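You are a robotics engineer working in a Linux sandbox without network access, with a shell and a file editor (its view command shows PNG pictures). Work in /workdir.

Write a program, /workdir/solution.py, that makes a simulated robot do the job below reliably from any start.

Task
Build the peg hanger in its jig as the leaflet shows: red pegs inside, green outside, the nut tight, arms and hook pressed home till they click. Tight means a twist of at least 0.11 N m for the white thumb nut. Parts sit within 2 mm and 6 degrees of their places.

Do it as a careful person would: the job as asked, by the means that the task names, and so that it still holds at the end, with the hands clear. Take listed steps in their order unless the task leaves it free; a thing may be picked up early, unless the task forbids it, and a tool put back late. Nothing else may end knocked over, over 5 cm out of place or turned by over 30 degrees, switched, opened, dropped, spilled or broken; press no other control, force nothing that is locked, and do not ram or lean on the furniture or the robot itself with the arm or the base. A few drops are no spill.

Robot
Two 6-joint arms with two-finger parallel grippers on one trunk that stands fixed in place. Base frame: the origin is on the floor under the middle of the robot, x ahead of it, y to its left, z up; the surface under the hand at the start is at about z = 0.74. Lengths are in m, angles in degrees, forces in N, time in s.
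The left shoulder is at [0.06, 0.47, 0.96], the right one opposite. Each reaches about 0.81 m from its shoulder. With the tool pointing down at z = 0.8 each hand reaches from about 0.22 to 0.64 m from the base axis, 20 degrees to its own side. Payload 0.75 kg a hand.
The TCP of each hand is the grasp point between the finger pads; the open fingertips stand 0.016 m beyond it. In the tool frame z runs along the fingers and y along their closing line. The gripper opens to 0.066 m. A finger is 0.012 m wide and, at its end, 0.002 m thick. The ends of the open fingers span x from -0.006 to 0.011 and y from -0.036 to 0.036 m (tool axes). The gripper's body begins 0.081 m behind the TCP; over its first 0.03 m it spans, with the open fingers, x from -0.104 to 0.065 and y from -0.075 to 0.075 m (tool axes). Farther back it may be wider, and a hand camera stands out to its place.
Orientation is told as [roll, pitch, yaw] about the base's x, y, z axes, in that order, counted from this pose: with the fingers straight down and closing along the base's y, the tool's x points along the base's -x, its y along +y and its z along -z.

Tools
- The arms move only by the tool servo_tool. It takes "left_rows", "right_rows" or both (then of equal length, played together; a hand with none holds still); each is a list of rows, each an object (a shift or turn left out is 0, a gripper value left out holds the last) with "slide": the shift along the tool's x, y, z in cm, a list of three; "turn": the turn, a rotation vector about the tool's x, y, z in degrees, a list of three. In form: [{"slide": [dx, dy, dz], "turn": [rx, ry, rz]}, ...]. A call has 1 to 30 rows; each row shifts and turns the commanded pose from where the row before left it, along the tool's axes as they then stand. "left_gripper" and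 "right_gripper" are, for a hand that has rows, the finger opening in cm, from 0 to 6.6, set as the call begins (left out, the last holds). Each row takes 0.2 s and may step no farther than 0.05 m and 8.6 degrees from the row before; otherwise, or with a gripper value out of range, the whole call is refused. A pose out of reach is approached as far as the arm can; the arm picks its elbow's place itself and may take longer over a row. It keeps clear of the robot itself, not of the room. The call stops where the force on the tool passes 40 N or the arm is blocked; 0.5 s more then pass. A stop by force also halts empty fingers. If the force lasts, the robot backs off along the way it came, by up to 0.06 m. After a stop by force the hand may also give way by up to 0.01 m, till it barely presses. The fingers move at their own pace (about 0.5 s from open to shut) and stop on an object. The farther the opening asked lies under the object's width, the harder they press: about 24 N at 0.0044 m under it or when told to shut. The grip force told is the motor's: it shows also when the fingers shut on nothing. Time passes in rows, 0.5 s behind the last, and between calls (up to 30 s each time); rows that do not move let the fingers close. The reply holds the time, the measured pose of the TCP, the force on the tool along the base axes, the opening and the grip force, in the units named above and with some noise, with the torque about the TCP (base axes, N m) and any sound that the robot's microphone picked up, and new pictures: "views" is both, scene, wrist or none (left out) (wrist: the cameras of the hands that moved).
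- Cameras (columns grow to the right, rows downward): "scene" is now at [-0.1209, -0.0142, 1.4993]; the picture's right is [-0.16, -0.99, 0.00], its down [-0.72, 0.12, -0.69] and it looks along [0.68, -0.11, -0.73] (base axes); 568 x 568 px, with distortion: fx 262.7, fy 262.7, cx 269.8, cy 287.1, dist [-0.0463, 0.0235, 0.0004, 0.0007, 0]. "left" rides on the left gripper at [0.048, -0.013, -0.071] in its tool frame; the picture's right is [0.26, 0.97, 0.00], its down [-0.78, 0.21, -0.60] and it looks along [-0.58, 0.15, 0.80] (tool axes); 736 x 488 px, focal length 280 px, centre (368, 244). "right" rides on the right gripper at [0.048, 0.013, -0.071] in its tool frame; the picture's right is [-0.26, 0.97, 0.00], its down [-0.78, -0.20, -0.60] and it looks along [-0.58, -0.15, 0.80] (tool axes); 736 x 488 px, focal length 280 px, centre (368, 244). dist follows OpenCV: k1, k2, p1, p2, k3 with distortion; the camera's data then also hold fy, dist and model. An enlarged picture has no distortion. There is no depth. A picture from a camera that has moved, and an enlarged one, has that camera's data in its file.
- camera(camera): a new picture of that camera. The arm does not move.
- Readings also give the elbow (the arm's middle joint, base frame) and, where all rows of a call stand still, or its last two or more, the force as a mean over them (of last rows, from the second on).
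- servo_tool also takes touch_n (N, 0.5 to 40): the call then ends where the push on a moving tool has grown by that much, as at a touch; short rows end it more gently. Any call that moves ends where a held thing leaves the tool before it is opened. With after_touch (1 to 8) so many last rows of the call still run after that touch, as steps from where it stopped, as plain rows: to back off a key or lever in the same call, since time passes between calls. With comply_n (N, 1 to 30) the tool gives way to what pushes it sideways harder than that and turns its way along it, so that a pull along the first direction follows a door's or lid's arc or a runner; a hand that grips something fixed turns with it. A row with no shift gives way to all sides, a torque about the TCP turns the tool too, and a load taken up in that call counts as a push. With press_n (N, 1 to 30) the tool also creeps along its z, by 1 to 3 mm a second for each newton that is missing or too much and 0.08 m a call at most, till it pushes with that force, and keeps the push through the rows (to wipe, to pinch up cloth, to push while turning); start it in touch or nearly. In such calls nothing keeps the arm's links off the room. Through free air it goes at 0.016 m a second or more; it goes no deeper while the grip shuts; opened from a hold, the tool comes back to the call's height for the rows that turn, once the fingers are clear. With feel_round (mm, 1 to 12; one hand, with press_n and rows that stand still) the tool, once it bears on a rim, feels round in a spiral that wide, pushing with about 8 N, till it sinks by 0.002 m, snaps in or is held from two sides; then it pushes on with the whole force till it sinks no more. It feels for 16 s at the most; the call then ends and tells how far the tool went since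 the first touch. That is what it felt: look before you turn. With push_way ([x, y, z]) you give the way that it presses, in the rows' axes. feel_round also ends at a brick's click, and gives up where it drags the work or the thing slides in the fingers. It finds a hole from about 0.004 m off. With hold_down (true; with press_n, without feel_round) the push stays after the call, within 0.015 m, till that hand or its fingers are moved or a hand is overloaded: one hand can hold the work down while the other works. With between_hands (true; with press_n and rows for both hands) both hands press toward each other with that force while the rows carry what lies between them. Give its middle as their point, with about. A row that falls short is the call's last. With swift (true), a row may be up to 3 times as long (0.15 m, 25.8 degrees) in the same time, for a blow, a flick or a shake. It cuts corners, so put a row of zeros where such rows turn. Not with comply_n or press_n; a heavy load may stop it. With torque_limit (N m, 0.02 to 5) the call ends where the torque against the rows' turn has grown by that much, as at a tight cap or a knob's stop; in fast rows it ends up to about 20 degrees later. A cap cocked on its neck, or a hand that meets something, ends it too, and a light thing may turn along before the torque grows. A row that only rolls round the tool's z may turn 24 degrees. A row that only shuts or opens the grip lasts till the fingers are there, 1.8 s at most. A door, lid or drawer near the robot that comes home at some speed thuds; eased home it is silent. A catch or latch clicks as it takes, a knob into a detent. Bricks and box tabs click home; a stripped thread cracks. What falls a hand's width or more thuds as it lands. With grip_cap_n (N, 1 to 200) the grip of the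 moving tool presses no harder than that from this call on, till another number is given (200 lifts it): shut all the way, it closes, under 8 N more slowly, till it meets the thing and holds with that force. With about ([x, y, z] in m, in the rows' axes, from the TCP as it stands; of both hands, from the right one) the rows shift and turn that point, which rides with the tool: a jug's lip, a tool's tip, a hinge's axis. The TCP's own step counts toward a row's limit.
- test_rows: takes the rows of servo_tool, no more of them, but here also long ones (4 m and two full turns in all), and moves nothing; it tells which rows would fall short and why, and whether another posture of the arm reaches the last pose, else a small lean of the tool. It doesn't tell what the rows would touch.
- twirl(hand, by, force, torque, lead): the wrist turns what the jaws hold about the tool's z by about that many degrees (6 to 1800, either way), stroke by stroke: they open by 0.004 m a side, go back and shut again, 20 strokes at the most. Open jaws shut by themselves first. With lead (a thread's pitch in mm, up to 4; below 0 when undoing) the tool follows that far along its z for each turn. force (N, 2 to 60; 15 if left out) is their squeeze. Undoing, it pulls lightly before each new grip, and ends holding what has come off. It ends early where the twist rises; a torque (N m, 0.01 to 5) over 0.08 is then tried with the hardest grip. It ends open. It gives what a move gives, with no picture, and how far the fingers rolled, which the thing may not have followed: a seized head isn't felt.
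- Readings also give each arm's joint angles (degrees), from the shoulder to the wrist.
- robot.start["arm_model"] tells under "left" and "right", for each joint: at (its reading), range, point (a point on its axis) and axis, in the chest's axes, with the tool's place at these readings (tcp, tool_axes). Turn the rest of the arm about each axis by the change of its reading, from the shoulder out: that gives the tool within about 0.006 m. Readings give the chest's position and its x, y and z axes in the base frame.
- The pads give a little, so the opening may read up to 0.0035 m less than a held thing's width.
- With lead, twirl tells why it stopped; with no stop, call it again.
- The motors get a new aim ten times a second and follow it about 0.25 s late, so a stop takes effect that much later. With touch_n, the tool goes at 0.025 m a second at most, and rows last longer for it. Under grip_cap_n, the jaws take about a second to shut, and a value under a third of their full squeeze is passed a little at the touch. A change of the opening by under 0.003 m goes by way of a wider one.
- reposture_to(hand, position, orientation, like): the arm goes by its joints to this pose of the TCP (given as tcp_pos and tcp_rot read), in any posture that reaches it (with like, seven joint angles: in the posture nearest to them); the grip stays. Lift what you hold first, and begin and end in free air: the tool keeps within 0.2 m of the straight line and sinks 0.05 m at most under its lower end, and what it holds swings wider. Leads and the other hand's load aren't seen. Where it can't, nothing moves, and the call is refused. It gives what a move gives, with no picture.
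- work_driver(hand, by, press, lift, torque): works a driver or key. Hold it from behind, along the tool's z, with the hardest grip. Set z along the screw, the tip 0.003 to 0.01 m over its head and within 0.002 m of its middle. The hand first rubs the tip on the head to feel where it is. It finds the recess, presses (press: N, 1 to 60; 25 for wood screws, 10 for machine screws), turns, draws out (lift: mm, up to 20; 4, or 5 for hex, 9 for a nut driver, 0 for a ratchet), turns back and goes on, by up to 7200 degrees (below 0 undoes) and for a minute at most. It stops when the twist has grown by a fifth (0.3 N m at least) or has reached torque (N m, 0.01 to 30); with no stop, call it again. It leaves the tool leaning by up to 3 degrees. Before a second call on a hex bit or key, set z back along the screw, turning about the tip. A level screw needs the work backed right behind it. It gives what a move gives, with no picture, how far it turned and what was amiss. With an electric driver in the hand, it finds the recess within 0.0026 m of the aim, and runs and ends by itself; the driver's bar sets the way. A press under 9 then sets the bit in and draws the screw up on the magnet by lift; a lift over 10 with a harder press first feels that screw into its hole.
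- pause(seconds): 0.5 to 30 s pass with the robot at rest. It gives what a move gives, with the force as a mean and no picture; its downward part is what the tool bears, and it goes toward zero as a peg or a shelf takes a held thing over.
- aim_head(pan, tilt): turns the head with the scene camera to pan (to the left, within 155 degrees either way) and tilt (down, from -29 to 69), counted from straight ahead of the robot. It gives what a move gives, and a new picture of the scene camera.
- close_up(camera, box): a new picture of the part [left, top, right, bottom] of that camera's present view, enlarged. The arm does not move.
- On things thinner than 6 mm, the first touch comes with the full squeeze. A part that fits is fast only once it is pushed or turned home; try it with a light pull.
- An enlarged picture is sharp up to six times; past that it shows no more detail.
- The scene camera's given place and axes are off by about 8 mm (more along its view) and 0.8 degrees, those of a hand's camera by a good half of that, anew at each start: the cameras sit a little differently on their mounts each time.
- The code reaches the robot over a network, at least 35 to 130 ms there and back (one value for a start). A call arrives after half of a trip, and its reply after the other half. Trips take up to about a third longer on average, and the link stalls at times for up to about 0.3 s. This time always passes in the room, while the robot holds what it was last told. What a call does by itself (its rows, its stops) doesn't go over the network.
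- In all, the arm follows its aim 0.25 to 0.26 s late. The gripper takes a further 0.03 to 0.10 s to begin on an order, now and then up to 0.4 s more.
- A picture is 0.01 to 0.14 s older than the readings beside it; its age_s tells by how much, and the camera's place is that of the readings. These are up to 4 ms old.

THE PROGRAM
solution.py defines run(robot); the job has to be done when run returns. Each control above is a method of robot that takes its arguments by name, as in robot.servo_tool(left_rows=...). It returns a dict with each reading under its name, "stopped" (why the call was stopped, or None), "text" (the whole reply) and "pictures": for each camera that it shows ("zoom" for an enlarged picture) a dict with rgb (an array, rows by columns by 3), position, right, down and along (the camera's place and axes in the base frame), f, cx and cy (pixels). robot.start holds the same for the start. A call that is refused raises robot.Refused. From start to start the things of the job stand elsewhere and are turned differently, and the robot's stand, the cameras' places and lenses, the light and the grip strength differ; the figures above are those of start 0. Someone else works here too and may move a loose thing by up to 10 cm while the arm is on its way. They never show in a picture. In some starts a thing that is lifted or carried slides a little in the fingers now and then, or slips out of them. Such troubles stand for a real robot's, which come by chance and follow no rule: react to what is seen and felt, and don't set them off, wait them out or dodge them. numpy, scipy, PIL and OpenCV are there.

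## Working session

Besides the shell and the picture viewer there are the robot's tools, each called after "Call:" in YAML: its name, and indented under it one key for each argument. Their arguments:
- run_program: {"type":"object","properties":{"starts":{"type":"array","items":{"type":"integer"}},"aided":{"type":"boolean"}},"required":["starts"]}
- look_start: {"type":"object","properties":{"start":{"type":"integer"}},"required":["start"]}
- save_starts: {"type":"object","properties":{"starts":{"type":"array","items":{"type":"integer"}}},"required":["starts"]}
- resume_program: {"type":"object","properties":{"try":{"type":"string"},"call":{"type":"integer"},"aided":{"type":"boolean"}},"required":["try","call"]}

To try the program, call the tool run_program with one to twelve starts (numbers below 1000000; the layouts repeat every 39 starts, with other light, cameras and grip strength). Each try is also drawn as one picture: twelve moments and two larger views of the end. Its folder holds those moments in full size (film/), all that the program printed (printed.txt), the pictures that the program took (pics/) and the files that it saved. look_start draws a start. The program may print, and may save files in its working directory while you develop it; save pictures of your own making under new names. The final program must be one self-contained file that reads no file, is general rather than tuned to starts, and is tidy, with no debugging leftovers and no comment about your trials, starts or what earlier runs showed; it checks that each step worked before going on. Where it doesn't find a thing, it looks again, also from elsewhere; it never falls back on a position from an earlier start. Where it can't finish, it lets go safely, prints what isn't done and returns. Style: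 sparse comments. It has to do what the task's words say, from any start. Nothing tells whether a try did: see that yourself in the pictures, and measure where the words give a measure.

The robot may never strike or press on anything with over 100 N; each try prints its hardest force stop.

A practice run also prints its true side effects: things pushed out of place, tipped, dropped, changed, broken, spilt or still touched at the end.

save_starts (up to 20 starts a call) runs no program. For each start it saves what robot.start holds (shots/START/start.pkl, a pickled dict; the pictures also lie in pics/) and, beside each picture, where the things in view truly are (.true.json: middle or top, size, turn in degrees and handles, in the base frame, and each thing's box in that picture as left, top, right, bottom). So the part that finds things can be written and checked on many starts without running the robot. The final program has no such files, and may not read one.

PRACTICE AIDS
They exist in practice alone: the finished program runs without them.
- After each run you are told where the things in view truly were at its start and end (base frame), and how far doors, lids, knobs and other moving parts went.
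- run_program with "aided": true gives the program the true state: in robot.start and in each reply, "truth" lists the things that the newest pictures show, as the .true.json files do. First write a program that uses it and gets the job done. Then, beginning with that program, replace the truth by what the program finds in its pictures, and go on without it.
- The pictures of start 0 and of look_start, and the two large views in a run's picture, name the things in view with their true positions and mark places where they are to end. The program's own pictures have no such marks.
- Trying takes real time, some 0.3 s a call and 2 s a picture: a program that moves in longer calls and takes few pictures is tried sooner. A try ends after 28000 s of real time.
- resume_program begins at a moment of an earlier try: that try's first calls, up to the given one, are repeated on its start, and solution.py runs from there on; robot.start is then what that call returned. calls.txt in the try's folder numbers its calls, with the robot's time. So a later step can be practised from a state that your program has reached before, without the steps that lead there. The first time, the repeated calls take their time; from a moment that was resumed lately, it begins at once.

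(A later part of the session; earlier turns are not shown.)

Call:
run_program:
  starts: [10,16,17,18,19,40,41,43,44,46,50,54]

```text
start 10: the program ran to its end; ended at 1328 s after 807 calls; force stops 0; side effects: none; picture: runs/020_start10/film.png
truly, at the start (base frame, m): white hanger arm middle [0.621, 0.273, 0.759], turned 0.0 degrees; red hanging peg middle [0.519, -0.387, 0.792], turned -89.0 degrees; green hanging peg middle [0.599, -0.386, 0.792], turned -89.0 degrees; white hanger arm middle [0.621, 0.213, 0.759], turned 0.0 degrees; red hanging peg middle [0.519, -0.437, 0.792], turned -89.0 degrees; green hanging peg middle [0.599, -0.436, 0.792], turned -89.0 degrees; white hanger arm middle [0.621, 0.153, 0.759], turned 0.0 degrees; red hanging peg middle [0.52, -0.487, 0.792], turned -89.0 degrees; green hanging peg middle [0.6, -0.486, 0.792], turned -89.0 degrees; white hanger arm middle [0.621, 0.093, 0.759], turned 0.0 degrees; red hanging peg middle [0.521, -0.537, 0.792], turned -89.0 degrees; green hanging peg middle [0.601, -0.536, 0.792], turned -89.0 degrees; purple cover disc middle [0.503, 0.263, 0.754], turned 90.0 degrees; white thumb nut middle [0.503, 0.183, 0.755], turned 90.0 degrees; purple swivel hook middle [0.503, 0.103, 0.795], turned -90.0 degrees; peg board middle [0.57, -0.461, 0.777], turned -89.0 degrees
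truly, at the end (base frame, m): white hanger arm middle [0.629, -0.15, 0.83], turned 0.0 degrees; red hanging peg middle [0.627, -0.151, 0.817], turned -89.0 degrees; green hanging peg middle [0.679, -0.15, 0.817], turned -89.0 degrees; white hanger arm middle [0.555, -0.076, 0.83], turned 90.0 degrees; red hanging peg middle [0.555, -0.078, 0.817], turned -91.0 degrees; green hanging peg middle [0.555, -0.026, 0.817], turned -91.0 degrees; white hanger arm middle [0.555, -0.225, 0.83], turned -90.0 degrees; red hanging peg middle [0.554, -0.222, 0.817], turned -90.0 degrees; green hanging peg middle [0.555, -0.274, 0.817], turned 91.0 degrees; white hanger arm middle [0.48, -0.15, 0.83], turned 179.0 degrees; red hanging peg middle [0.483, -0.15, 0.817], turned -91.0 degrees; green hanging peg middle [0.43, -0.15, 0.817], turned -90.0 degrees; purple cover disc middle [0.554, -0.151, 0.845], turned -95.0 degrees; white thumb nut middle [0.555, -0.15, 0.857], turned 119.0 degrees; purple swivel hook middle [0.555, -0.151, 0.913], turned -90.0 degrees; dish cloth middle [0.316, 0.494, 0.74], its own corners [[0.189, 0.624, 0.741], [0.184, 0.375, 0.741], [0.437, 0.368, 0.741], [0.441, 0.617, 0.741]], 100% lying open

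start 16: the program ran to its end; ended at 1394 s after 856 calls; force stops 0; side effects: none; picture: runs/020_start16/film.png
truly, at the start (base frame, m): white hanger arm middle [0.612, 0.258, 0.759], turned 0.0 degrees; red hanging peg middle [0.515, -0.366, 0.792], turned -92.0 degrees; green hanging peg middle [0.595, -0.369, 0.792], turned -92.0 degrees; white hanger arm middle [0.613, 0.198, 0.759], turned 0.0 degrees; red hanging peg middle [0.514, -0.416, 0.792], turned -92.0 degrees; green hanging peg middle [0.594, -0.419, 0.792], turned -92.0 degrees; white hanger arm middle [0.613, 0.138, 0.759], turned 0.0 degrees; red hanging peg middle [0.512, -0.466, 0.792], turned -92.0 degrees; green hanging peg middle [0.592, -0.469, 0.792], turned -92.0 degrees; white hanger arm middle [0.614, 0.078, 0.759], turned 0.0 degrees; red hanging peg middle [0.51, -0.516, 0.792], turned -92.0 degrees; green hanging peg middle [0.59, -0.519, 0.792], turned -92.0 degrees; purple cover disc middle [0.494, 0.247, 0.754], turned 90.0 degrees; white thumb nut middle [0.494, 0.167, 0.755], turned 90.0 degrees; purple swivel hook middle [0.495, 0.087, 0.795], turned -90.0 degrees; peg board middle [0.563, -0.443, 0.777], turned -92.0 degrees
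truly, at the end (base frame, m): white hanger arm middle [0.63, -0.149, 0.83], turned 1.0 degrees; red hanging peg middle [0.627, -0.149, 0.817], turned -88.0 degrees; green hanging peg middle [0.679, -0.148, 0.817], turned -89.0 degrees; white hanger arm middle [0.555, -0.076, 0.83], turned 90.0 degrees; red hanging peg middle [0.555, -0.078, 0.817], turned 92.0 degrees; green hanging peg middle [0.555, -0.026, 0.817], turned -90.0 degrees; white hanger arm middle [0.556, -0.225, 0.83], turned -89.0 degrees; red hanging peg middle [0.555, -0.222, 0.817], turned -90.0 degrees; green hanging peg middle [0.556, -0.274, 0.817], turned 91.0 degrees; white hanger arm middle [0.481, -0.151, 0.83], turned -180.0 degrees; red hanging peg middle [0.483, -0.15, 0.817], turned 92.0 degrees; green hanging peg middle [0.431, -0.151, 0.817], turned -90.0 degrees; purple cover disc middle [0.555, -0.15, 0.845], turned 126.0 degrees; white thumb nut middle [0.555, -0.15, 0.857], turned 95.0 degrees; purple swivel hook middle [0.555, -0.15, 0.913], turned -89.0 degrees; dish cloth middle [0.316, 0.494, 0.74], its own corners [[0.188, 0.624, 0.741], [0.184, 0.375, 0.741], [0.437, 0.368, 0.741], [0.441, 0.618, 0.741]], 100% lying open
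316 Trying again: the cover disc is not where it was.

start 17: the program ran to its end; ended at 1377 s after 844 calls; force stops 0; side effects: none; picture: runs/020_start17/film.png
truly, at the start (base frame, m): white hanger arm middle [0.613, 0.245, 0.759], turned 0.0 degrees; red hanging peg middle [0.529, -0.385, 0.792], turned -91.0 degrees; green hanging peg middle [0.609, -0.386, 0.792], turned -91.0 degrees; white hanger arm middle [0.613, 0.185, 0.759], turned 0.0 degrees; red hanging peg middle [0.528, -0.435, 0.792], turned -91.0 degrees; green hanging peg middle [0.608, -0.436, 0.792], turned -91.0 degrees; white hanger arm middle [0.613, 0.125, 0.759], turned 0.0 degrees; red hanging peg middle [0.528, -0.485, 0.792], turned -91.0 degrees; green hanging peg middle [0.608, -0.486, 0.792], turned -91.0 degrees; white hanger arm middle [0.613, 0.065, 0.759], turned 0.0 degrees; red hanging peg middle [0.527, -0.535, 0.792], turned -91.0 degrees; green hanging peg middle [0.607, -0.536, 0.792], turned -91.0 degrees; purple cover disc middle [0.495, 0.235, 0.754], turned 90.0 degrees; white thumb nut middle [0.495, 0.155, 0.755], turned 90.0 degrees; purple swivel hook middle [0.495, 0.075, 0.795], turned -90.0 degrees; peg board middle [0.578, -0.46, 0.777], turned -91.0 degrees
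truly, at the end (base frame, m): white hanger arm middle [0.63, -0.149, 0.83], turned 1.0 degrees; red hanging peg middle [0.627, -0.149, 0.817], turned -89.0 degrees; green hanging peg middle [0.679, -0.147, 0.817], turned -88.0 degrees; white hanger arm middle [0.555, -0.076, 0.83], turned 91.0 degrees; red hanging peg middle [0.555, -0.078, 0.817], turned -88.0 degrees; green hanging peg middle [0.554, -0.026, 0.817], turned -90.0 degrees; white hanger arm middle [0.557, -0.225, 0.83], turned -89.0 degrees; red hanging peg middle [0.556, -0.222, 0.817], turned 90.0 degrees; green hanging peg middle [0.558, -0.274, 0.817], turned -88.0 degrees; white hanger arm middle [0.481, -0.151, 0.83], turned -180.0 degrees; red hanging peg middle [0.484, -0.151, 0.817], turned -90.0 degrees; green hanging peg middle [0.432, -0.152, 0.817], turned -90.0 degrees; purple cover disc middle [0.555, -0.15, 0.845], turned -115.0 degrees; white thumb nut middle [0.555, -0.15, 0.857], turned -90.0 degrees; purple swivel hook middle [0.555, -0.151, 0.913], turned -89.0 degrees; dish cloth middle [0.316, 0.494, 0.74], its own corners [[0.188, 0.624, 0.741], [0.184, 0.375, 0.741], [0.437, 0.368, 0.741], [0.441, 0.618, 0.741]], 100% lying open

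start 18: the program ran to its end; ended at 1539 s after 859 calls; force stops 0; side effects: hanger hub was pushed out of place; picture: runs/020_start18/film.png
truly, at the start (base frame, m): white hanger arm middle [0.615, 0.254, 0.759], turned 1.0 degrees; red hanging peg middle [0.516, -0.381, 0.792], turned -92.0 degrees; green hanging peg middle [0.596, -0.383, 0.792], turned -92.0 degrees; white hanger arm middle [0.616, 0.194, 0.759], turned 1.0 degrees; red hanging peg middle [0.515, -0.431, 0.792], turned -92.0 degrees; green hanging peg middle [0.595, -0.433, 0.792], turned -92.0 degrees; white hanger arm middle [0.617, 0.134, 0.759], turned 1.0 degrees; red hanging peg middle [0.514, -0.481, 0.792], turned -92.0 degrees; green hanging peg middle [0.594, -0.483, 0.792], turned -92.0 degrees; white hanger arm middle [0.617, 0.074, 0.759], turned 1.0 degrees; red hanging peg middle [0.512, -0.531, 0.792], turned -92.0 degrees; green hanging peg middle [0.592, -0.533, 0.792], turned -92.0 degrees; purple cover disc middle [0.496, 0.242, 0.754], turned 91.0 degrees; white thumb nut middle [0.498, 0.162, 0.755], turned 91.0 degrees; purple swivel hook middle [0.499, 0.082, 0.795], turned -89.0 degrees; purple hanger hub middle [0.555, -0.15, 0.84], turned -90.0 degrees
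truly, at the end (base frame, m): white hanger arm middle [0.437, -0.122, 0.802], turned -96.0 degrees; red hanging peg middle [0.379, -0.046, 0.766], turned -119.0 degrees; green hanging peg middle [0.596, -0.383, 0.792], turned -92.0 degrees; white hanger arm middle [0.514, -0.053, 0.818], turned -3.0 degrees; red hanging peg middle [0.442, -0.122, 0.791], turned 117.0 degrees; green hanging peg middle [0.595, -0.433, 0.792], turned -92.0 degrees; white hanger arm middle [0.376, -0.046, 0.762], turned 177.0 degrees; red hanging peg middle [0.316, -0.487, 0.75], turned 80.0 degrees; green hanging peg middle [0.594, -0.483, 0.792], turned -92.0 degrees; white hanger arm middle [0.453, 0.024, 0.779], turned 84.0 degrees; red hanging peg middle [0.512, -0.531, 0.792], turned -92.0 degrees; green hanging peg middle [0.592, -0.533, 0.792], turned -92.0 degrees; purple cover disc middle [0.439, -0.046, 0.804], turned 64.0 degrees; white thumb nut middle [0.435, -0.044, 0.816], turned 41.0 degrees; purple swivel hook middle [0.328, -0.09, 0.786], turned -59.0 degrees; dish cloth middle [0.316, 0.494, 0.74], its own corners [[0.189, 0.624, 0.741], [0.184, 0.375, 0.741], [0.437, 0.368, 0.741], [0.441, 0.617, 0.741]], 100% lying open
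496 Trying again: the place for the thumb nut is not where it was.
563 Trying again: the place for the red peg is not where it was.
662 Trying again: the red peg is not seated.
681 Trying again: the place for the red peg is not where it was.
750 Trying again: the place for the red peg is not where it was.
819 Trying again: the place for the red peg is not where it was.
837 Trying again: the place for the red peg is not where it was.
849 Trying again: the place for the red peg is not where it was.
856 Stopped there is no room to lay the red peg down

start 19: the program ran to its end; ended at 1411 s after 879 calls; force stops 0; side effects: none; picture: runs/020_start19/film.png
truly, at the start (base frame, m): white hanger arm middle [0.609, 0.252, 0.759], turned 4.0 degrees; red hanging peg middle [0.518, -0.371, 0.792], turned -90.0 degrees; green hanging peg middle [0.598, -0.371, 0.792], turned -90.0 degrees; white hanger arm middle [0.613, 0.193, 0.759], turned 4.0 degrees; red hanging peg middle [0.518, -0.421, 0.792], turned -90.0 degrees; green hanging peg middle [0.598, -0.421, 0.792], turned -90.0 degrees; white hanger arm middle [0.617, 0.133, 0.759], turned 4.0 degrees; red hanging peg middle [0.518, -0.471, 0.792], turned -90.0 degrees; green hanging peg middle [0.598, -0.471, 0.792], turned -90.0 degrees; white hanger arm middle [0.621, 0.073, 0.759], turned 4.0 degrees; red hanging peg middle [0.519, -0.521, 0.792], turned -90.0 degrees; green hanging peg middle [0.599, -0.521, 0.792], turned -90.0 degrees; purple cover disc middle [0.491, 0.234, 0.754], turned 94.0 degrees; white thumb nut middle [0.496, 0.155, 0.755], turned 94.0 degrees; purple swivel hook middle [0.502, 0.075, 0.795], turned -86.0 degrees; peg board middle [0.568, -0.446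, 0.777], turned -90.0 degrees
truly, at the end (base frame, m): white hanger arm middle [0.629, -0.15, 0.83], turned 0.0 degrees; red hanging peg middle [0.627, -0.15, 0.817], turned -90.0 degrees; green hanging peg middle [0.679, -0.15, 0.817], turned -91.0 degrees; white hanger arm middle [0.556, -0.076, 0.83], turned 89.0 degrees; red hanging peg middle [0.556, -0.079, 0.817], turned 89.0 degrees; green hanging peg middle [0.556, -0.026, 0.817], turned -91.0 degrees; white hanger arm middle [0.554, -0.225, 0.83], turned -91.0 degrees; red hanging peg middle [0.554, -0.222, 0.817], turned -90.0 degrees; green hanging peg middle [0.553, -0.274, 0.817], turned 90.0 degrees; white hanger arm middle [0.48, -0.149, 0.83], turned 179.0 degrees; red hanging peg middle [0.483, -0.15, 0.817], turned -91.0 degrees; green hanging peg middle [0.43, -0.148, 0.817], turned -91.0 degrees; purple cover disc middle [0.555, -0.15, 0.845], turned 160.0 degrees; white thumb nut middle [0.555, -0.15, 0.857], turned 126.0 degrees; purple swivel hook middle [0.555, -0.15, 0.913], turned -91.0 degrees; dish cloth middle [0.316, 0.494, 0.74], its own corners [[0.188, 0.624, 0.741], [0.184, 0.375, 0.741], [0.437, 0.368, 0.741], [0.441, 0.618, 0.741]], 100% lying open
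696 Trying again: the green peg sticks.

start 40: the program ran to its end; ended at 1409 s after 828 calls; force stops 0; side effects: none; picture: runs/020_start40/film.png
truly, at the start (base frame, m): white hanger arm middle [0.616, 0.241, 0.759], turned 2.0 degrees; red hanging peg middle [0.52, -0.376, 0.792], turned -90.0 degrees; green hanging peg middle [0.6, -0.376, 0.792], turned -90.0 degrees; white hanger arm middle [0.618, 0.181, 0.759], turned 2.0 degrees; red hanging peg middle [0.52, -0.426, 0.792], turned -90.0 degrees; green hanging peg middle [0.6, -0.426, 0.792], turned -90.0 degrees; white hanger arm middle [0.619, 0.121, 0.759], turned 2.0 degrees; red hanging peg middle [0.52, -0.476, 0.792], turned -90.0 degrees; green hanging peg middle [0.6, -0.476, 0.792], turned -90.0 degrees; white hanger arm middle [0.621, 0.061, 0.759], turned 2.0 degrees; red hanging peg middle [0.519, -0.526, 0.792], turned -90.0 degrees; green hanging peg middle [0.599, -0.526, 0.792], turned -90.0 degrees; purple cover disc middle [0.498, 0.227, 0.754], turned 92.0 degrees; white thumb nut middle [0.5, 0.147, 0.755], turned 92.0 degrees; purple swivel hook middle [0.502, 0.067, 0.795], turned -88.0 degrees; purple hanger hub middle [0.555, -0.15, 0.84], turned -90.0 degrees
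truly, at the end (base frame, m): white hanger arm middle [0.629, -0.151, 0.83], turned -1.0 degrees; red hanging peg middle [0.627, -0.151, 0.817], turned -90.0 degrees; green hanging peg middle [0.679, -0.152, 0.817], turned -91.0 degrees; white hanger arm middle [0.557, -0.076, 0.83], turned 89.0 degrees; red hanging peg middle [0.556, -0.079, 0.817], turned -92.0 degrees; green hanging peg middle [0.558, -0.026, 0.817], turned -91.0 degrees; white hanger arm middle [0.553, -0.225, 0.83], turned -91.0 degrees; red hanging peg middle [0.553, -0.222, 0.817], turned 90.0 degrees; green hanging peg middle [0.552, -0.274, 0.817], turned 89.0 degrees; white hanger arm middle [0.48, -0.149, 0.83], turned 179.0 degrees; red hanging peg middle [0.482, -0.149, 0.817], turned 88.0 degrees; green hanging peg middle [0.43, -0.147, 0.817], turned -91.0 degrees; purple cover disc middle [0.555, -0.15, 0.845], turned 3.0 degrees; white thumb nut middle [0.555, -0.15, 0.857], turned -137.0 degrees; purple swivel hook middle [0.555, -0.15, 0.913], turned -92.0 degrees; dish cloth middle [0.316, 0.494, 0.74], its own corners [[0.189, 0.624, 0.741], [0.184, 0.375, 0.741], [0.437, 0.368, 0.741], [0.441, 0.617, 0.741]], 100% lying open

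start 41: the program ran to its end; ended at 1463 s after 873 calls; force stops 0; side effects: none; picture: runs/020_start41/film.png
truly, at the start (base frame, m): white hanger arm middle [0.62, 0.255, 0.759], turned -4.0 degrees; red hanging peg middle [0.521, -0.367, 0.792], turned -94.0 degrees; green hanging peg middle [0.601, -0.374, 0.792], turned -94.0 degrees; white hanger arm middle [0.615, 0.195, 0.759], turned -4.0 degrees; red hanging peg middle [0.517, -0.417, 0.792], turned -94.0 degrees; green hanging peg middle [0.597, -0.423, 0.792], turned -94.0 degrees; white hanger arm middle [0.611, 0.135, 0.759], turned -4.0 degrees; red hanging peg middle [0.513, -0.467, 0.792], turned -94.0 degrees; green hanging peg middle [0.593, -0.473, 0.792], turned -94.0 degrees; white hanger arm middle [0.607, 0.075, 0.759], turned -4.0 degrees; red hanging peg middle [0.509, -0.517, 0.792], turned -94.0 degrees; green hanging peg middle [0.589, -0.523, 0.792], turned -94.0 degrees; purple cover disc middle [0.501, 0.253, 0.754], turned 86.0 degrees; white thumb nut middle [0.495, 0.174, 0.755], turned 86.0 degrees; purple swivel hook middle [0.489, 0.094, 0.795], turned -94.0 degrees; purple hanger hub middle [0.555, -0.15, 0.84], turned -90.0 degrees
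truly, at the end (base frame, m): white hanger arm middle [0.629, -0.149, 0.83], turned 1.0 degrees; red hanging peg middle [0.627, -0.15, 0.817], turned -89.0 degrees; green hanging peg middle [0.678, -0.149, 0.817], turned -87.0 degrees; white hanger arm middle [0.553, -0.076, 0.83], turned 91.0 degrees; red hanging peg middle [0.553, -0.079, 0.817], turned -89.0 degrees; green hanging peg middle [0.552, -0.027, 0.817], turned -89.0 degrees; white hanger arm middle [0.556, -0.225, 0.83], turned -89.0 degrees; red hanging peg middle [0.556, -0.222, 0.817], turned 93.0 degrees; green hanging peg middle [0.556, -0.275, 0.817], turned 91.0 degrees; white hanger arm middle [0.48, -0.152, 0.83], turned -179.0 degrees; red hanging peg middle [0.483, -0.152, 0.817], turned -88.0 degrees; green hanging peg middle [0.431, -0.153, 0.817], turned -88.0 degrees; purple cover disc middle [0.555, -0.152, 0.845], turned -28.0 degrees; white thumb nut middle [0.554, -0.151, 0.857], turned 39.0 degrees; purple swivel hook middle [0.555, -0.151, 0.913], turned -89.0 degrees; dish cloth middle [0.316, 0.494, 0.74], its own corners [[0.189, 0.624, 0.741], [0.184, 0.375, 0.741], [0.437, 0.368, 0.741], [0.441, 0.617, 0.741]], 100% lying open
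726 Trying again: the green peg is not seated.

start 43: the program ran to its end; ended at 1347 s after 811 calls; force stops 0; side effects: none; picture: runs/020_start43/film.png
truly, at the start (base frame, m): white hanger arm middle [0.62, 0.239, 0.759], turned -2.0 degrees; red hanging peg middle [0.524, -0.384, 0.792], turned -93.0 degrees; green hanging peg middle [0.604, -0.389, 0.792], turned -93.0 degrees; white hanger arm middle [0.618, 0.179, 0.759], turned -2.0 degrees; red hanging peg middle [0.522, -0.434, 0.792], turned -93.0 degrees; green hanging peg middle [0.601, -0.439, 0.792], turned -93.0 degrees; white hanger arm middle [0.616, 0.119, 0.759], turned -2.0 degrees; red hanging peg middle [0.519, -0.484, 0.792], turned -93.0 degrees; green hanging peg middle [0.599, -0.489, 0.792], turned -93.0 degrees; white hanger arm middle [0.613, 0.059, 0.759], turned -2.0 degrees; red hanging peg middle [0.516, -0.534, 0.792], turned -93.0 degrees; green hanging peg middle [0.596, -0.538, 0.792], turned -93.0 degrees; purple cover disc middle [0.502, 0.233, 0.754], turned 88.0 degrees; white thumb nut middle [0.498, 0.153, 0.755], turned 88.0 degrees; purple swivel hook middle [0.495, 0.073, 0.795], turned -92.0 degrees; peg board middle [0.57, -0.462, 0.777], turned -93.0 degrees
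truly, at the end (base frame, m): white hanger arm middle [0.629, -0.152, 0.83], turned -1.0 degrees; red hanging peg middle [0.626, -0.152, 0.817], turned 89.0 degrees; green hanging peg middle [0.678, -0.153, 0.817], turned -90.0 degrees; white hanger arm middle [0.555, -0.077, 0.83], turned 89.0 degrees; red hanging peg middle [0.555, -0.079, 0.817], turned 91.0 degrees; green hanging peg middle [0.556, -0.027, 0.817], turned -90.0 degrees; white hanger arm middle [0.553, -0.226, 0.83], turned -91.0 degrees; red hanging peg middle [0.553, -0.223, 0.817], turned -91.0 degrees; green hanging peg middle [0.552, -0.275, 0.817], turned -91.0 degrees; white hanger arm middle [0.48, -0.15, 0.83], turned 179.0 degrees; red hanging peg middle [0.482, -0.15, 0.817], turned -91.0 degrees; green hanging peg middle [0.43, -0.149, 0.817], turned 90.0 degrees; purple cover disc middle [0.554, -0.151, 0.845], turned 171.0 degrees; white thumb nut middle [0.554, -0.151, 0.857], turned 124.0 degrees; purple swivel hook middle [0.554, -0.151, 0.913], turned -91.0 degrees; dish cloth middle [0.316, 0.494, 0.74], its own corners [[0.189, 0.624, 0.741], [0.184, 0.375, 0.741], [0.437, 0.368, 0.741], [0.441, 0.617, 0.741]], 100% lying open

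start 44: the program ran to its end; ended at 1398 s after 826 calls; force stops 0; side effects: none; picture: runs/020_start44/film.png
truly, at the start (base frame, m): white hanger arm middle [0.614, 0.245, 0.759], turned 0.0 degrees; red hanging peg middle [0.522, -0.377, 0.792], turned -94.0 degrees; green hanging peg middle [0.602, -0.383, 0.792], turned -94.0 degrees; white hanger arm middle [0.614, 0.185, 0.759], turned 0.0 degrees; red hanging peg middle [0.518, -0.427, 0.792], turned -94.0 degrees; green hanging peg middle [0.598, -0.433, 0.792], turned -94.0 degrees; white hanger arm middle [0.614, 0.125, 0.759], turned 0.0 degrees; red hanging peg middle [0.514, -0.477, 0.792], turned -94.0 degrees; green hanging peg middle [0.594, -0.483, 0.792], turned -94.0 degrees; white hanger arm middle [0.614, 0.065, 0.759], turned 0.0 degrees; red hanging peg middle [0.511, -0.527, 0.792], turned -94.0 degrees; green hanging peg middle [0.59, -0.533, 0.792], turned -94.0 degrees; purple cover disc middle [0.495, 0.235, 0.754], turned 90.0 degrees; white thumb nut middle [0.495, 0.155, 0.755], turned 90.0 degrees; purple swivel hook middle [0.495, 0.075, 0.795], turned -90.0 degrees; peg board middle [0.566, -0.456, 0.777], turned -94.0 degrees
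truly, at the end (base frame, m): white hanger arm middle [0.629, -0.15, 0.83], turned 0.0 degrees; red hanging peg middle [0.626, -0.151, 0.817], turned 92.0 degrees; green hanging peg middle [0.679, -0.15, 0.817], turned -90.0 degrees; white hanger arm middle [0.555, -0.076, 0.83], turned 90.0 degrees; red hanging peg middle [0.555, -0.079, 0.817], turned -90.0 degrees; green hanging peg middle [0.555, -0.027, 0.817], turned -89.0 degrees; white hanger arm middle [0.554, -0.225, 0.83], turned -90.0 degrees; red hanging peg middle [0.554, -0.222, 0.817], turned -90.0 degrees; green hanging peg middle [0.554, -0.275, 0.817], turned -89.0 degrees; white hanger arm middle [0.48, -0.15, 0.83], turned 179.0 degrees; red hanging peg middle [0.483, -0.15, 0.817], turned -90.0 degrees; green hanging peg middle [0.43, -0.149, 0.817], turned -90.0 degrees; purple cover disc middle [0.554, -0.152, 0.845], turned -101.0 degrees; white thumb nut middle [0.555, -0.151, 0.857], turned 160.0 degrees; purple swivel hook middle [0.555, -0.151, 0.913], turned -90.0 degrees; dish cloth middle [0.316, 0.494, 0.74], its own corners [[0.189, 0.624, 0.741], [0.184, 0.375, 0.741], [0.437, 0.368, 0.741], [0.441, 0.617, 0.741]], 100% lying open

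start 46: the program ran to its end; ended at 1401 s after 812 calls; force stops 0; side effects: none; picture: runs/020_start46/film.png
truly, at the start (base frame, m): white hanger arm middle [0.614, 0.245, 0.759], turned 0.0 degrees; red hanging peg middle [0.506, -0.384, 0.792], turned -86.0 degrees; green hanging peg middle [0.586, -0.378, 0.792], turned -86.0 degrees; white hanger arm middle [0.614, 0.185, 0.759], turned 0.0 degrees; red hanging peg middle [0.51, -0.434, 0.792], turned -86.0 degrees; green hanging peg middle [0.59, -0.427, 0.792], turned -86.0 degrees; white hanger arm middle [0.614, 0.125, 0.759], turned 0.0 degrees; red hanging peg middle [0.514, -0.483, 0.792], turned -86.0 degrees; green hanging peg middle [0.594, -0.477, 0.792], turned -86.0 degrees; white hanger arm middle [0.614, 0.065, 0.759], turned 0.0 degrees; red hanging peg middle [0.518, -0.533, 0.792], turned -86.0 degrees; green hanging peg middle [0.598, -0.527, 0.792], turned -86.0 degrees; purple cover disc middle [0.495, 0.235, 0.754], turned 90.0 degrees; white thumb nut middle [0.495, 0.155, 0.755], turned 90.0 degrees; purple swivel hook middle [0.495, 0.075, 0.795], turned -90.0 degrees; peg board middle [0.562, -0.455, 0.777], turned -86.0 degrees
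truly, at the end (base frame, m): white hanger arm middle [0.626, -0.153, 0.83], turned 0.0 degrees; red hanging peg middle [0.623, -0.153, 0.817], turned -88.0 degrees; green hanging peg middle [0.675, -0.154, 0.817], turned -91.0 degrees; white hanger arm middle [0.552, -0.078, 0.83], turned 89.0 degrees; red hanging peg middle [0.552, -0.081, 0.817], turned -90.0 degrees; green hanging peg middle [0.552, -0.029, 0.817], turned -91.0 degrees; white hanger arm middle [0.551, -0.227, 0.83], turned -90.0 degrees; red hanging peg middle [0.551, -0.225, 0.817], turned 91.0 degrees; green hanging peg middle [0.55, -0.277, 0.817], turned -90.0 degrees; white hanger arm middle [0.476, -0.152, 0.83], turned 179.0 degrees; red hanging peg middle [0.479, -0.152, 0.817], turned -90.0 degrees; green hanging peg middle [0.427, -0.151, 0.817], turned -91.0 degrees; purple cover disc middle [0.551, -0.154, 0.845], turned 39.0 degrees; white thumb nut middle [0.551, -0.153, 0.857], turned 169.0 degrees; purple swivel hook middle [0.551, -0.153, 0.913], turned -91.0 degrees; dish cloth middle [0.316, 0.494, 0.74], its own corners [[0.189, 0.624, 0.741], [0.184, 0.375, 0.741], [0.437, 0.368, 0.741], [0.441, 0.617, 0.741]], 100% lying open

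start 50: the program ran to its end; ended at 1378 s after 851 calls; force stops 0; side effects: none; picture: runs/020_start50/film.png
truly, at the start (base frame, m): white hanger arm middle [0.614, 0.245, 0.759], turned 0.0 degrees; red hanging peg middle [0.523, -0.379, 0.792], turned -95.0 degrees; green hanging peg middle [0.603, -0.385, 0.792], turned -95.0 degrees; white hanger arm middle [0.614, 0.185, 0.759], turned 0.0 degrees; red hanging peg middle [0.519, -0.428, 0.792], turned -95.0 degrees; green hanging peg middle [0.598, -0.435, 0.792], turned -95.0 degrees; white hanger arm middle [0.614, 0.125, 0.759], turned 0.0 degrees; red hanging peg middle [0.514, -0.478, 0.792], turned -95.0 degrees; green hanging peg middle [0.594, -0.485, 0.792], turned -95.0 degrees; white hanger arm middle [0.614, 0.065, 0.759], turned 0.0 degrees; red hanging peg middle [0.51, -0.528, 0.792], turned -95.0 degrees; green hanging peg middle [0.59, -0.535, 0.792], turned -95.0 degrees; purple cover disc middle [0.495, 0.235, 0.754], turned 90.0 degrees; white thumb nut middle [0.495, 0.155, 0.755], turned 90.0 degrees; purple swivel hook middle [0.495, 0.075, 0.795], turned -90.0 degrees; arm board middle [0.575, 0.155, 0.75], turned -90.0 degrees
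truly, at the end (base frame, m): white hanger arm middle [0.629, -0.151, 0.83], turned -1.0 degrees; red hanging peg middle [0.626, -0.151, 0.817], turned -90.0 degrees; green hanging peg middle [0.678, -0.152, 0.817], turned -91.0 degrees; white hanger arm middle [0.555, -0.076, 0.83], turned 90.0 degrees; red hanging peg middle [0.555, -0.079, 0.817], turned -91.0 degrees; green hanging peg middle [0.555, -0.027, 0.817], turned -90.0 degrees; white hanger arm middle [0.554, -0.225, 0.83], turned -90.0 degrees; red hanging peg middle [0.554, -0.223, 0.817], turned 91.0 degrees; green hanging peg middle [0.553, -0.274, 0.817], turned 90.0 degrees; white hanger arm middle [0.48, -0.149, 0.83], turned 179.0 degrees; red hanging peg middle [0.482, -0.15, 0.817], turned -91.0 degrees; green hanging peg middle [0.43, -0.149, 0.817], turned -91.0 degrees; purple cover disc middle [0.553, -0.151, 0.845], turned -111.0 degrees; white thumb nut middle [0.554, -0.15, 0.857], turned 130.0 degrees; purple swivel hook middle [0.554, -0.151, 0.913], turned -90.0 degrees; dish cloth middle [0.316, 0.494, 0.74], its own corners [[0.189, 0.624, 0.741], [0.184, 0.375, 0.741], [0.437, 0.368, 0.741], [0.441, 0.617, 0.741]], 100% lying open

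start 54: the program ran to its end; ended at 1401 s after 818 calls; force stops 0; side effects: none; picture: runs/020_start54/film.png
truly, at the start (base frame, m): white hanger arm middle [0.623, 0.238, 0.759], turned -7.0 degrees; red hanging peg middle [0.509, -0.391, 0.792], turned -81.0 degrees; green hanging peg middle [0.588, -0.378, 0.792], turned -81.0 degrees; white hanger arm middle [0.616, 0.179, 0.759], turned -7.0 degrees; red hanging peg middle [0.517, -0.44, 0.792], turned -81.0 degrees; green hanging peg middle [0.596, -0.428, 0.792], turned -81.0 degrees; white hanger arm middle [0.609, 0.119, 0.759], turned -7.0 degrees; red hanging peg middle [0.524, -0.489, 0.792], turned -81.0 degrees; green hanging peg middle [0.603, -0.477, 0.792], turned -81.0 degrees; white hanger arm middle [0.602, 0.059, 0.759], turned -7.0 degrees; red hanging peg middle [0.532, -0.539, 0.792], turned -81.0 degrees; green hanging peg middle [0.611, -0.526, 0.792], turned -81.0 degrees; purple cover disc middle [0.504, 0.242, 0.754], turned 83.0 degrees; white thumb nut middle [0.495, 0.163, 0.755], turned 83.0 degrees; purple swivel hook middle [0.485, 0.083, 0.795], turned -97.0 degrees; purple hanger hub middle [0.555, -0.15, 0.84], turned -90.0 degrees
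truly, at the end (base frame, m): white hanger arm middle [0.63, -0.148, 0.83], turned 2.0 degrees; red hanging peg middle [0.626, -0.148, 0.817], turned -89.0 degrees; green hanging peg middle [0.679, -0.146, 0.817], turned -91.0 degrees; white hanger arm middle [0.553, -0.076, 0.83], turned 91.0 degrees; red hanging peg middle [0.553, -0.079, 0.817], turned 92.0 degrees; green hanging peg middle [0.552, -0.027, 0.817], turned -88.0 degrees; white hanger arm middle [0.558, -0.225, 0.83], turned -88.0 degrees; red hanging peg middle [0.558, -0.222, 0.817], turned -89.0 degrees; green hanging peg middle [0.559, -0.274, 0.817], turned -88.0 degrees; white hanger arm middle [0.481, -0.152, 0.83], turned -178.0 degrees; red hanging peg middle [0.483, -0.153, 0.817], turned -88.0 degrees; green hanging peg middle [0.431, -0.154, 0.817], turned -88.0 degrees; purple cover disc middle [0.555, -0.151, 0.845], turned 177.0 degrees; white thumb nut middle [0.555, -0.15, 0.857], turned 151.0 degrees; purple swivel hook middle [0.555, -0.15, 0.913], turned -89.0 degrees; dish cloth middle [0.316, 0.494, 0.74], its own corners [[0.189, 0.624, 0.741], [0.184, 0.375, 0.741], [0.437, 0.368, 0.741], [0.441, 0.617, 0.741]], 100% lying open
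```

```bash
cd /workdir
awk '$1>=470 && $1<=515' runs/020_start18/trace.txt | grep -vE "REL" | sed 's/ mm / /g; s/ deg//g; s/  */ /g' | uniq | cut -c1-135 | awk '!/see (right|left) arm/ || $5<0.6' | head -64
```

```text
 470 right push at [ 553.6 -157.2 880.6] err [-1. -0.9 4.2] [-0.4 0.2 -0.1] w 26.6 F [-10.7 -6.8 -3.3] Tz -0.02 
 471 right grip at [ 555.7 -156. 882.5] w 41.8 F [-4.8 -3.4 -0.7] Tz -0.02 
 473 right move at [ 551.4 -153.6 877.6] err [-1.3 -0.4 1.2] [-0.2 0.3 0.3] w 41.8 F [ 1.2 0.9 -1.1] Tz 0.02 
 474 see right hub 0.9 [0.5 0.3 0.3] [ 0.1 0.3 -0.4] 
 474 see right cover disc 0.98 [-0.5 0.2 -0.5] [-0.1 -0. 0.1] 
 474 see right thumb nut 0.88 [ 0.1 -0.3 0.3] [ 0.1 0. -0.1] 
 475 see left hub 0.89 [-0.4 0. 0.3] [-0. 0.1 0. ] 
 475 see left cover disc 1.0 [ 0.4 -0.1 -0.2] [ 0. -0.1 0. ] 
 475 see left thumb nut 1.0 [-0.2 0.3 -0.2] [0.1 0. 0. ] 
 475 right settle True at [ 551.7 -153.1 877.4] err [-0.8 0.3 1. ] [-0.1 0.3 0.1] w 41.8 F [ 1.2 0.9 -1.1] Tz 0.00 
 476 right grip at [ 552.4 -154.3 881.2] w 27.7 F [-1.4 -1.2 -0.2] Tz 0.01 
 478 right push at [ 554.1 -155.8 876.8] err [-0.3 0.7 1.9] [-0.2 -0.2 0.8] w 26.6 F [-5.8 -3.9 -1.5] Tz -0.13 
 479 right push at [ 554.2 -155.7 876.7] err [-0.2 0.8 1.8] [-0.1 -0.2 -0.1] w 26.6 F [ 3.7 2.5 -1. ] Tz 0.01 
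 480 right grip at [ 554.2 -155.5 876.9] w 41.4 F [ 1.9 1.7 -1. ] Tz 0.02 
 482 right move at [ 552.2 -152.5 882. ] err [-0.3 0.9 7.1] [-0. -0.3 0.1] w 41.4 F [-4.8 -3.1 -1.2] Tz 0.02 
 483 see right hub 0.99 [ 0.4 -0.1 0.1] [ 0.1 -0.3 0.5] 
 483 see right cover disc 1.0 [-0.3 0.2 -0.4] [-0.1 -0. 0.1] 
 483 see right thumb nut 0.88 [-0.1 -0.1 0.1] [ 0. 0.1 -0. ] 
 484 see left hub 0.89 [-0.6 0.1 0.4] [ 0. -0.1 0. ] 
 484 see left cover disc 0.98 [ 0.3 -0.1 -0.3] [-0. -0.1 0.1] 
 484 see left thumb nut 1.0 [-0.1 0.2 -0. ] [ 0.1 -0. -0. ] 
 485 right move at [ 553.9 -152.2 878.4] err [1.3 1.3 3.5] [ 0.1 -0.7 0.3] w 41.4 F [ 2.1 1.3 -0.1] Tz 0.00 
 486 right trim at [ 552.1 -153.3 878.4] w 41.4 F [-1.1 -1.5 0.8] Tz -0.09 asked [-1.5 -1.3 -3.5]
 487 right trim at [ 551.8 -153.4 873.7] w 41.4 F [3.8 2.3 0.8] Tz -0.08 asked [ 0.4 -0.2 -3.5]
 487 right settle True at [ 551.8 -153.4 873.7] err [-0.7 0. -1.2] [-0.2 -0.3 0.1] w 41.4 F [3.8 2.3 0.8] Tz -0.08 
 488 right grip at [ 551.1 -154.3 870.2] w 27.7 F [3.2 2.3 0.7] Tz -0.08 
 490 right push at [ 553.2 -159. 874.1] err [-1.2 -2.5 0.8] [-0.6 0.2 0.4] w 26.6 F [-8.1 -6.5 -1.9] Tz -0.08 
 491 right push at [ 555.8 -155.4 882.4] err [1.3 1.1 9. ] [ 0.3 -0.6 -0. ] w 26.6 F [-0.7 -0.5 -0.4] Tz -0.00 
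 492 right grip at [ 556.4 -154.6 881.1] w 41.8 F [5.8 3.9 2.3] Tz 0.00 
 494 right move at [ 553.5 -150.9 886.7] err [ 0.8 2.5 13.3] [ 0.4 -0.8 0.5] w 41.4 F [-4.3 -3. -0.1] Tz 0.08 
 495 see right hub 0.14 [0. 0. 0.] [0. 0. 0.] TRIED [0.14, 0.15, 0.25]
 495 see right cover disc 0.36 [0. 0. 0.] [0. 0. 0.] TRIED [0.36, 0.39, 0.4]
 495 see right thumb nut 0.18 [0. 0. 0.] [0. 0. 0.] TRIED [0.18, 0.51, 0.22]
 496 see left hub 0.05 [0. 0. 0.] [0. 0. 0.] TRIED [0.05, 0.3, 0.37]
 496 see left cover disc 0.18 [0. 0. 0.] [0. 0. 0.] TRIED [0.18, 0.17, 0.56]
 496 see left thumb nut 0.25 [0. 0. 0.] [0. 0. 0.] TRIED [0.25, 0.32, 0.25]
 496 PRINT Trying again: the place for the thumb nut is not where it was.
 496 CKPT c0496
 496 >> WITHDRAW
 497 right move at [ 548.4 -153.5 970.8] err [-5.2 -3.3 9.1] [ 0.6 -1.2 -0.1] w 41.4 F [-6. -5.2 -0.5] Tz -0.02 
 497 >> REVIEW
 498 left move at [ 341.5 497.9 1010.9] err [ 1.5 -0.4 0.9] [-0.2 0.3 0.1] w 66.1 F [3.8 0.5 1. ] Tz 0.05 
 499 right move at [ 339.1 -495.5 1011.6] err [-0.9 2.6 1.6] [ 0.4 -1.5 -0.4] w 41.4 F [3.5 0.1 1.1] Tz -0.05 
 500 see scene rack 0.97 [-0. 0. -0.] [-0. 0. 0.] 
 500 see scene red peg 0.83 [ 0. 0. -0.] [0.1 1. 0.9] 
 500 see scene red peg 1.0 [ 0. 0. -0.] [-0. 0.2 0.1] 
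 500 see scene red peg 0.93 [ 0. 0. -0.1] [-0. 0.3 0.2] 
 500 see scene red peg 0.96 [0. 0. 0.1] [0.1 0.6 0.6] 
 500 see scene green peg 0.93 [ 0. -0. -0.] [0. 0. 0.1] 
 500 see scene green peg 0.98 [ 0. 0. -0.] [-0. 0.1 0.2] 
 500 see scene green peg 0.97 [ 0. 0. -0.1] [-0. 0.4 0.4] 
 500 see scene green peg 0.98 [ 0. 0. -0.] [-0. 0.2 0.3] 
 501 see scene jig 0.15 [0. 0. 0.] [0. 0. 0.] TRIED [0.15, 0.19]
 501 see scene hub 0.09 [0. 0. 0.] [0. 0. 0.] TRIED [0.09, 0.33, 0.43]
 501 see scene cover disc 0.49 [0. 0. 0.] [0. 0. 0.] TRIED [0.49, 0.39, 0.54]
 501 see scene arm 0.12 [0. 0. 0.] [0. 0. 0.] TRIED [0.12, 0.31, 0.32]
 501 see scene arm 0.04 [0. 0. 0.] [0. 0. 0.] TRIED [0.04, 0.03, 0.04]
 501 see scene arm 0.13 [0. 0. 0.] [0. 0. 0.] TRIED [0.13, 0.14, 0.42]
 501 see scene arm 0.15 [0. 0. 0.] [0. 0. 0.] TRIED [0.15, 0.23, 0.49]
 501 see scene thumb nut 0.24 [0. 0. 0.] [0. 0. 0.] TRIED [0.24, 0.49, 0.27]
 501 >> DISCOVER jig
 506 see scene jig 0.48 [0. 0. 0.] [0. 0. 0.] 
 507 see scene jig 0.44 [0. 0. 0.] [0. 0. 0.] TRIED [0.44, 0.48]
 507 see scene hub 0.73 [-10. -3.3 1. ] [-12. -22. -2.1] TRIED [0.42, 0.27, 0.73]
```

```bash
cd /workdir; ls; ls dev; wc -l dev/p*.py
```

```text
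dev
pics
runs
shots
solution.py
start0
tmp
an1.py
an2.py
an3.py
an4.py
an5.py
an6.py
an7.py
an8.py
an9.py
ba.py
cams.pkl
cams2.pkl
crop.py
cs.py
cs2.py
dbg.py
e0.py
e1.py
e2.py
e3.py
e4.py
e5.py
e6.py
e7.py
e8.py
ed.py
exp0.py
fcams.pkl
g_board.py
g_finger.py
g_hub.py
g_rack.py
kin.py
mk.py
mont.py
p1_geom.py
p2_vision.py
p3_things.py
p4_belief.py
p5_hand.py
p6_bench.py
p7_job.py
pegfit.py
plot.py
r2.sh
reg.py
reg2.py
shapefit.py
sim0.py
sim1.py
sim2.py
sim3.py
spot0.py
tools.py
v1.py
v2.py
view.py
  199 dev/p1_geom.py
  210 dev/p2_vision.py
   81 dev/p3_things.py
  237 dev/p4_belief.py
  159 dev/p5_hand.py
  399 dev/p6_bench.py
  569 dev/p7_job.py
   24 dev/pegfit.py
   11 dev/plot.py
 1889 total
```

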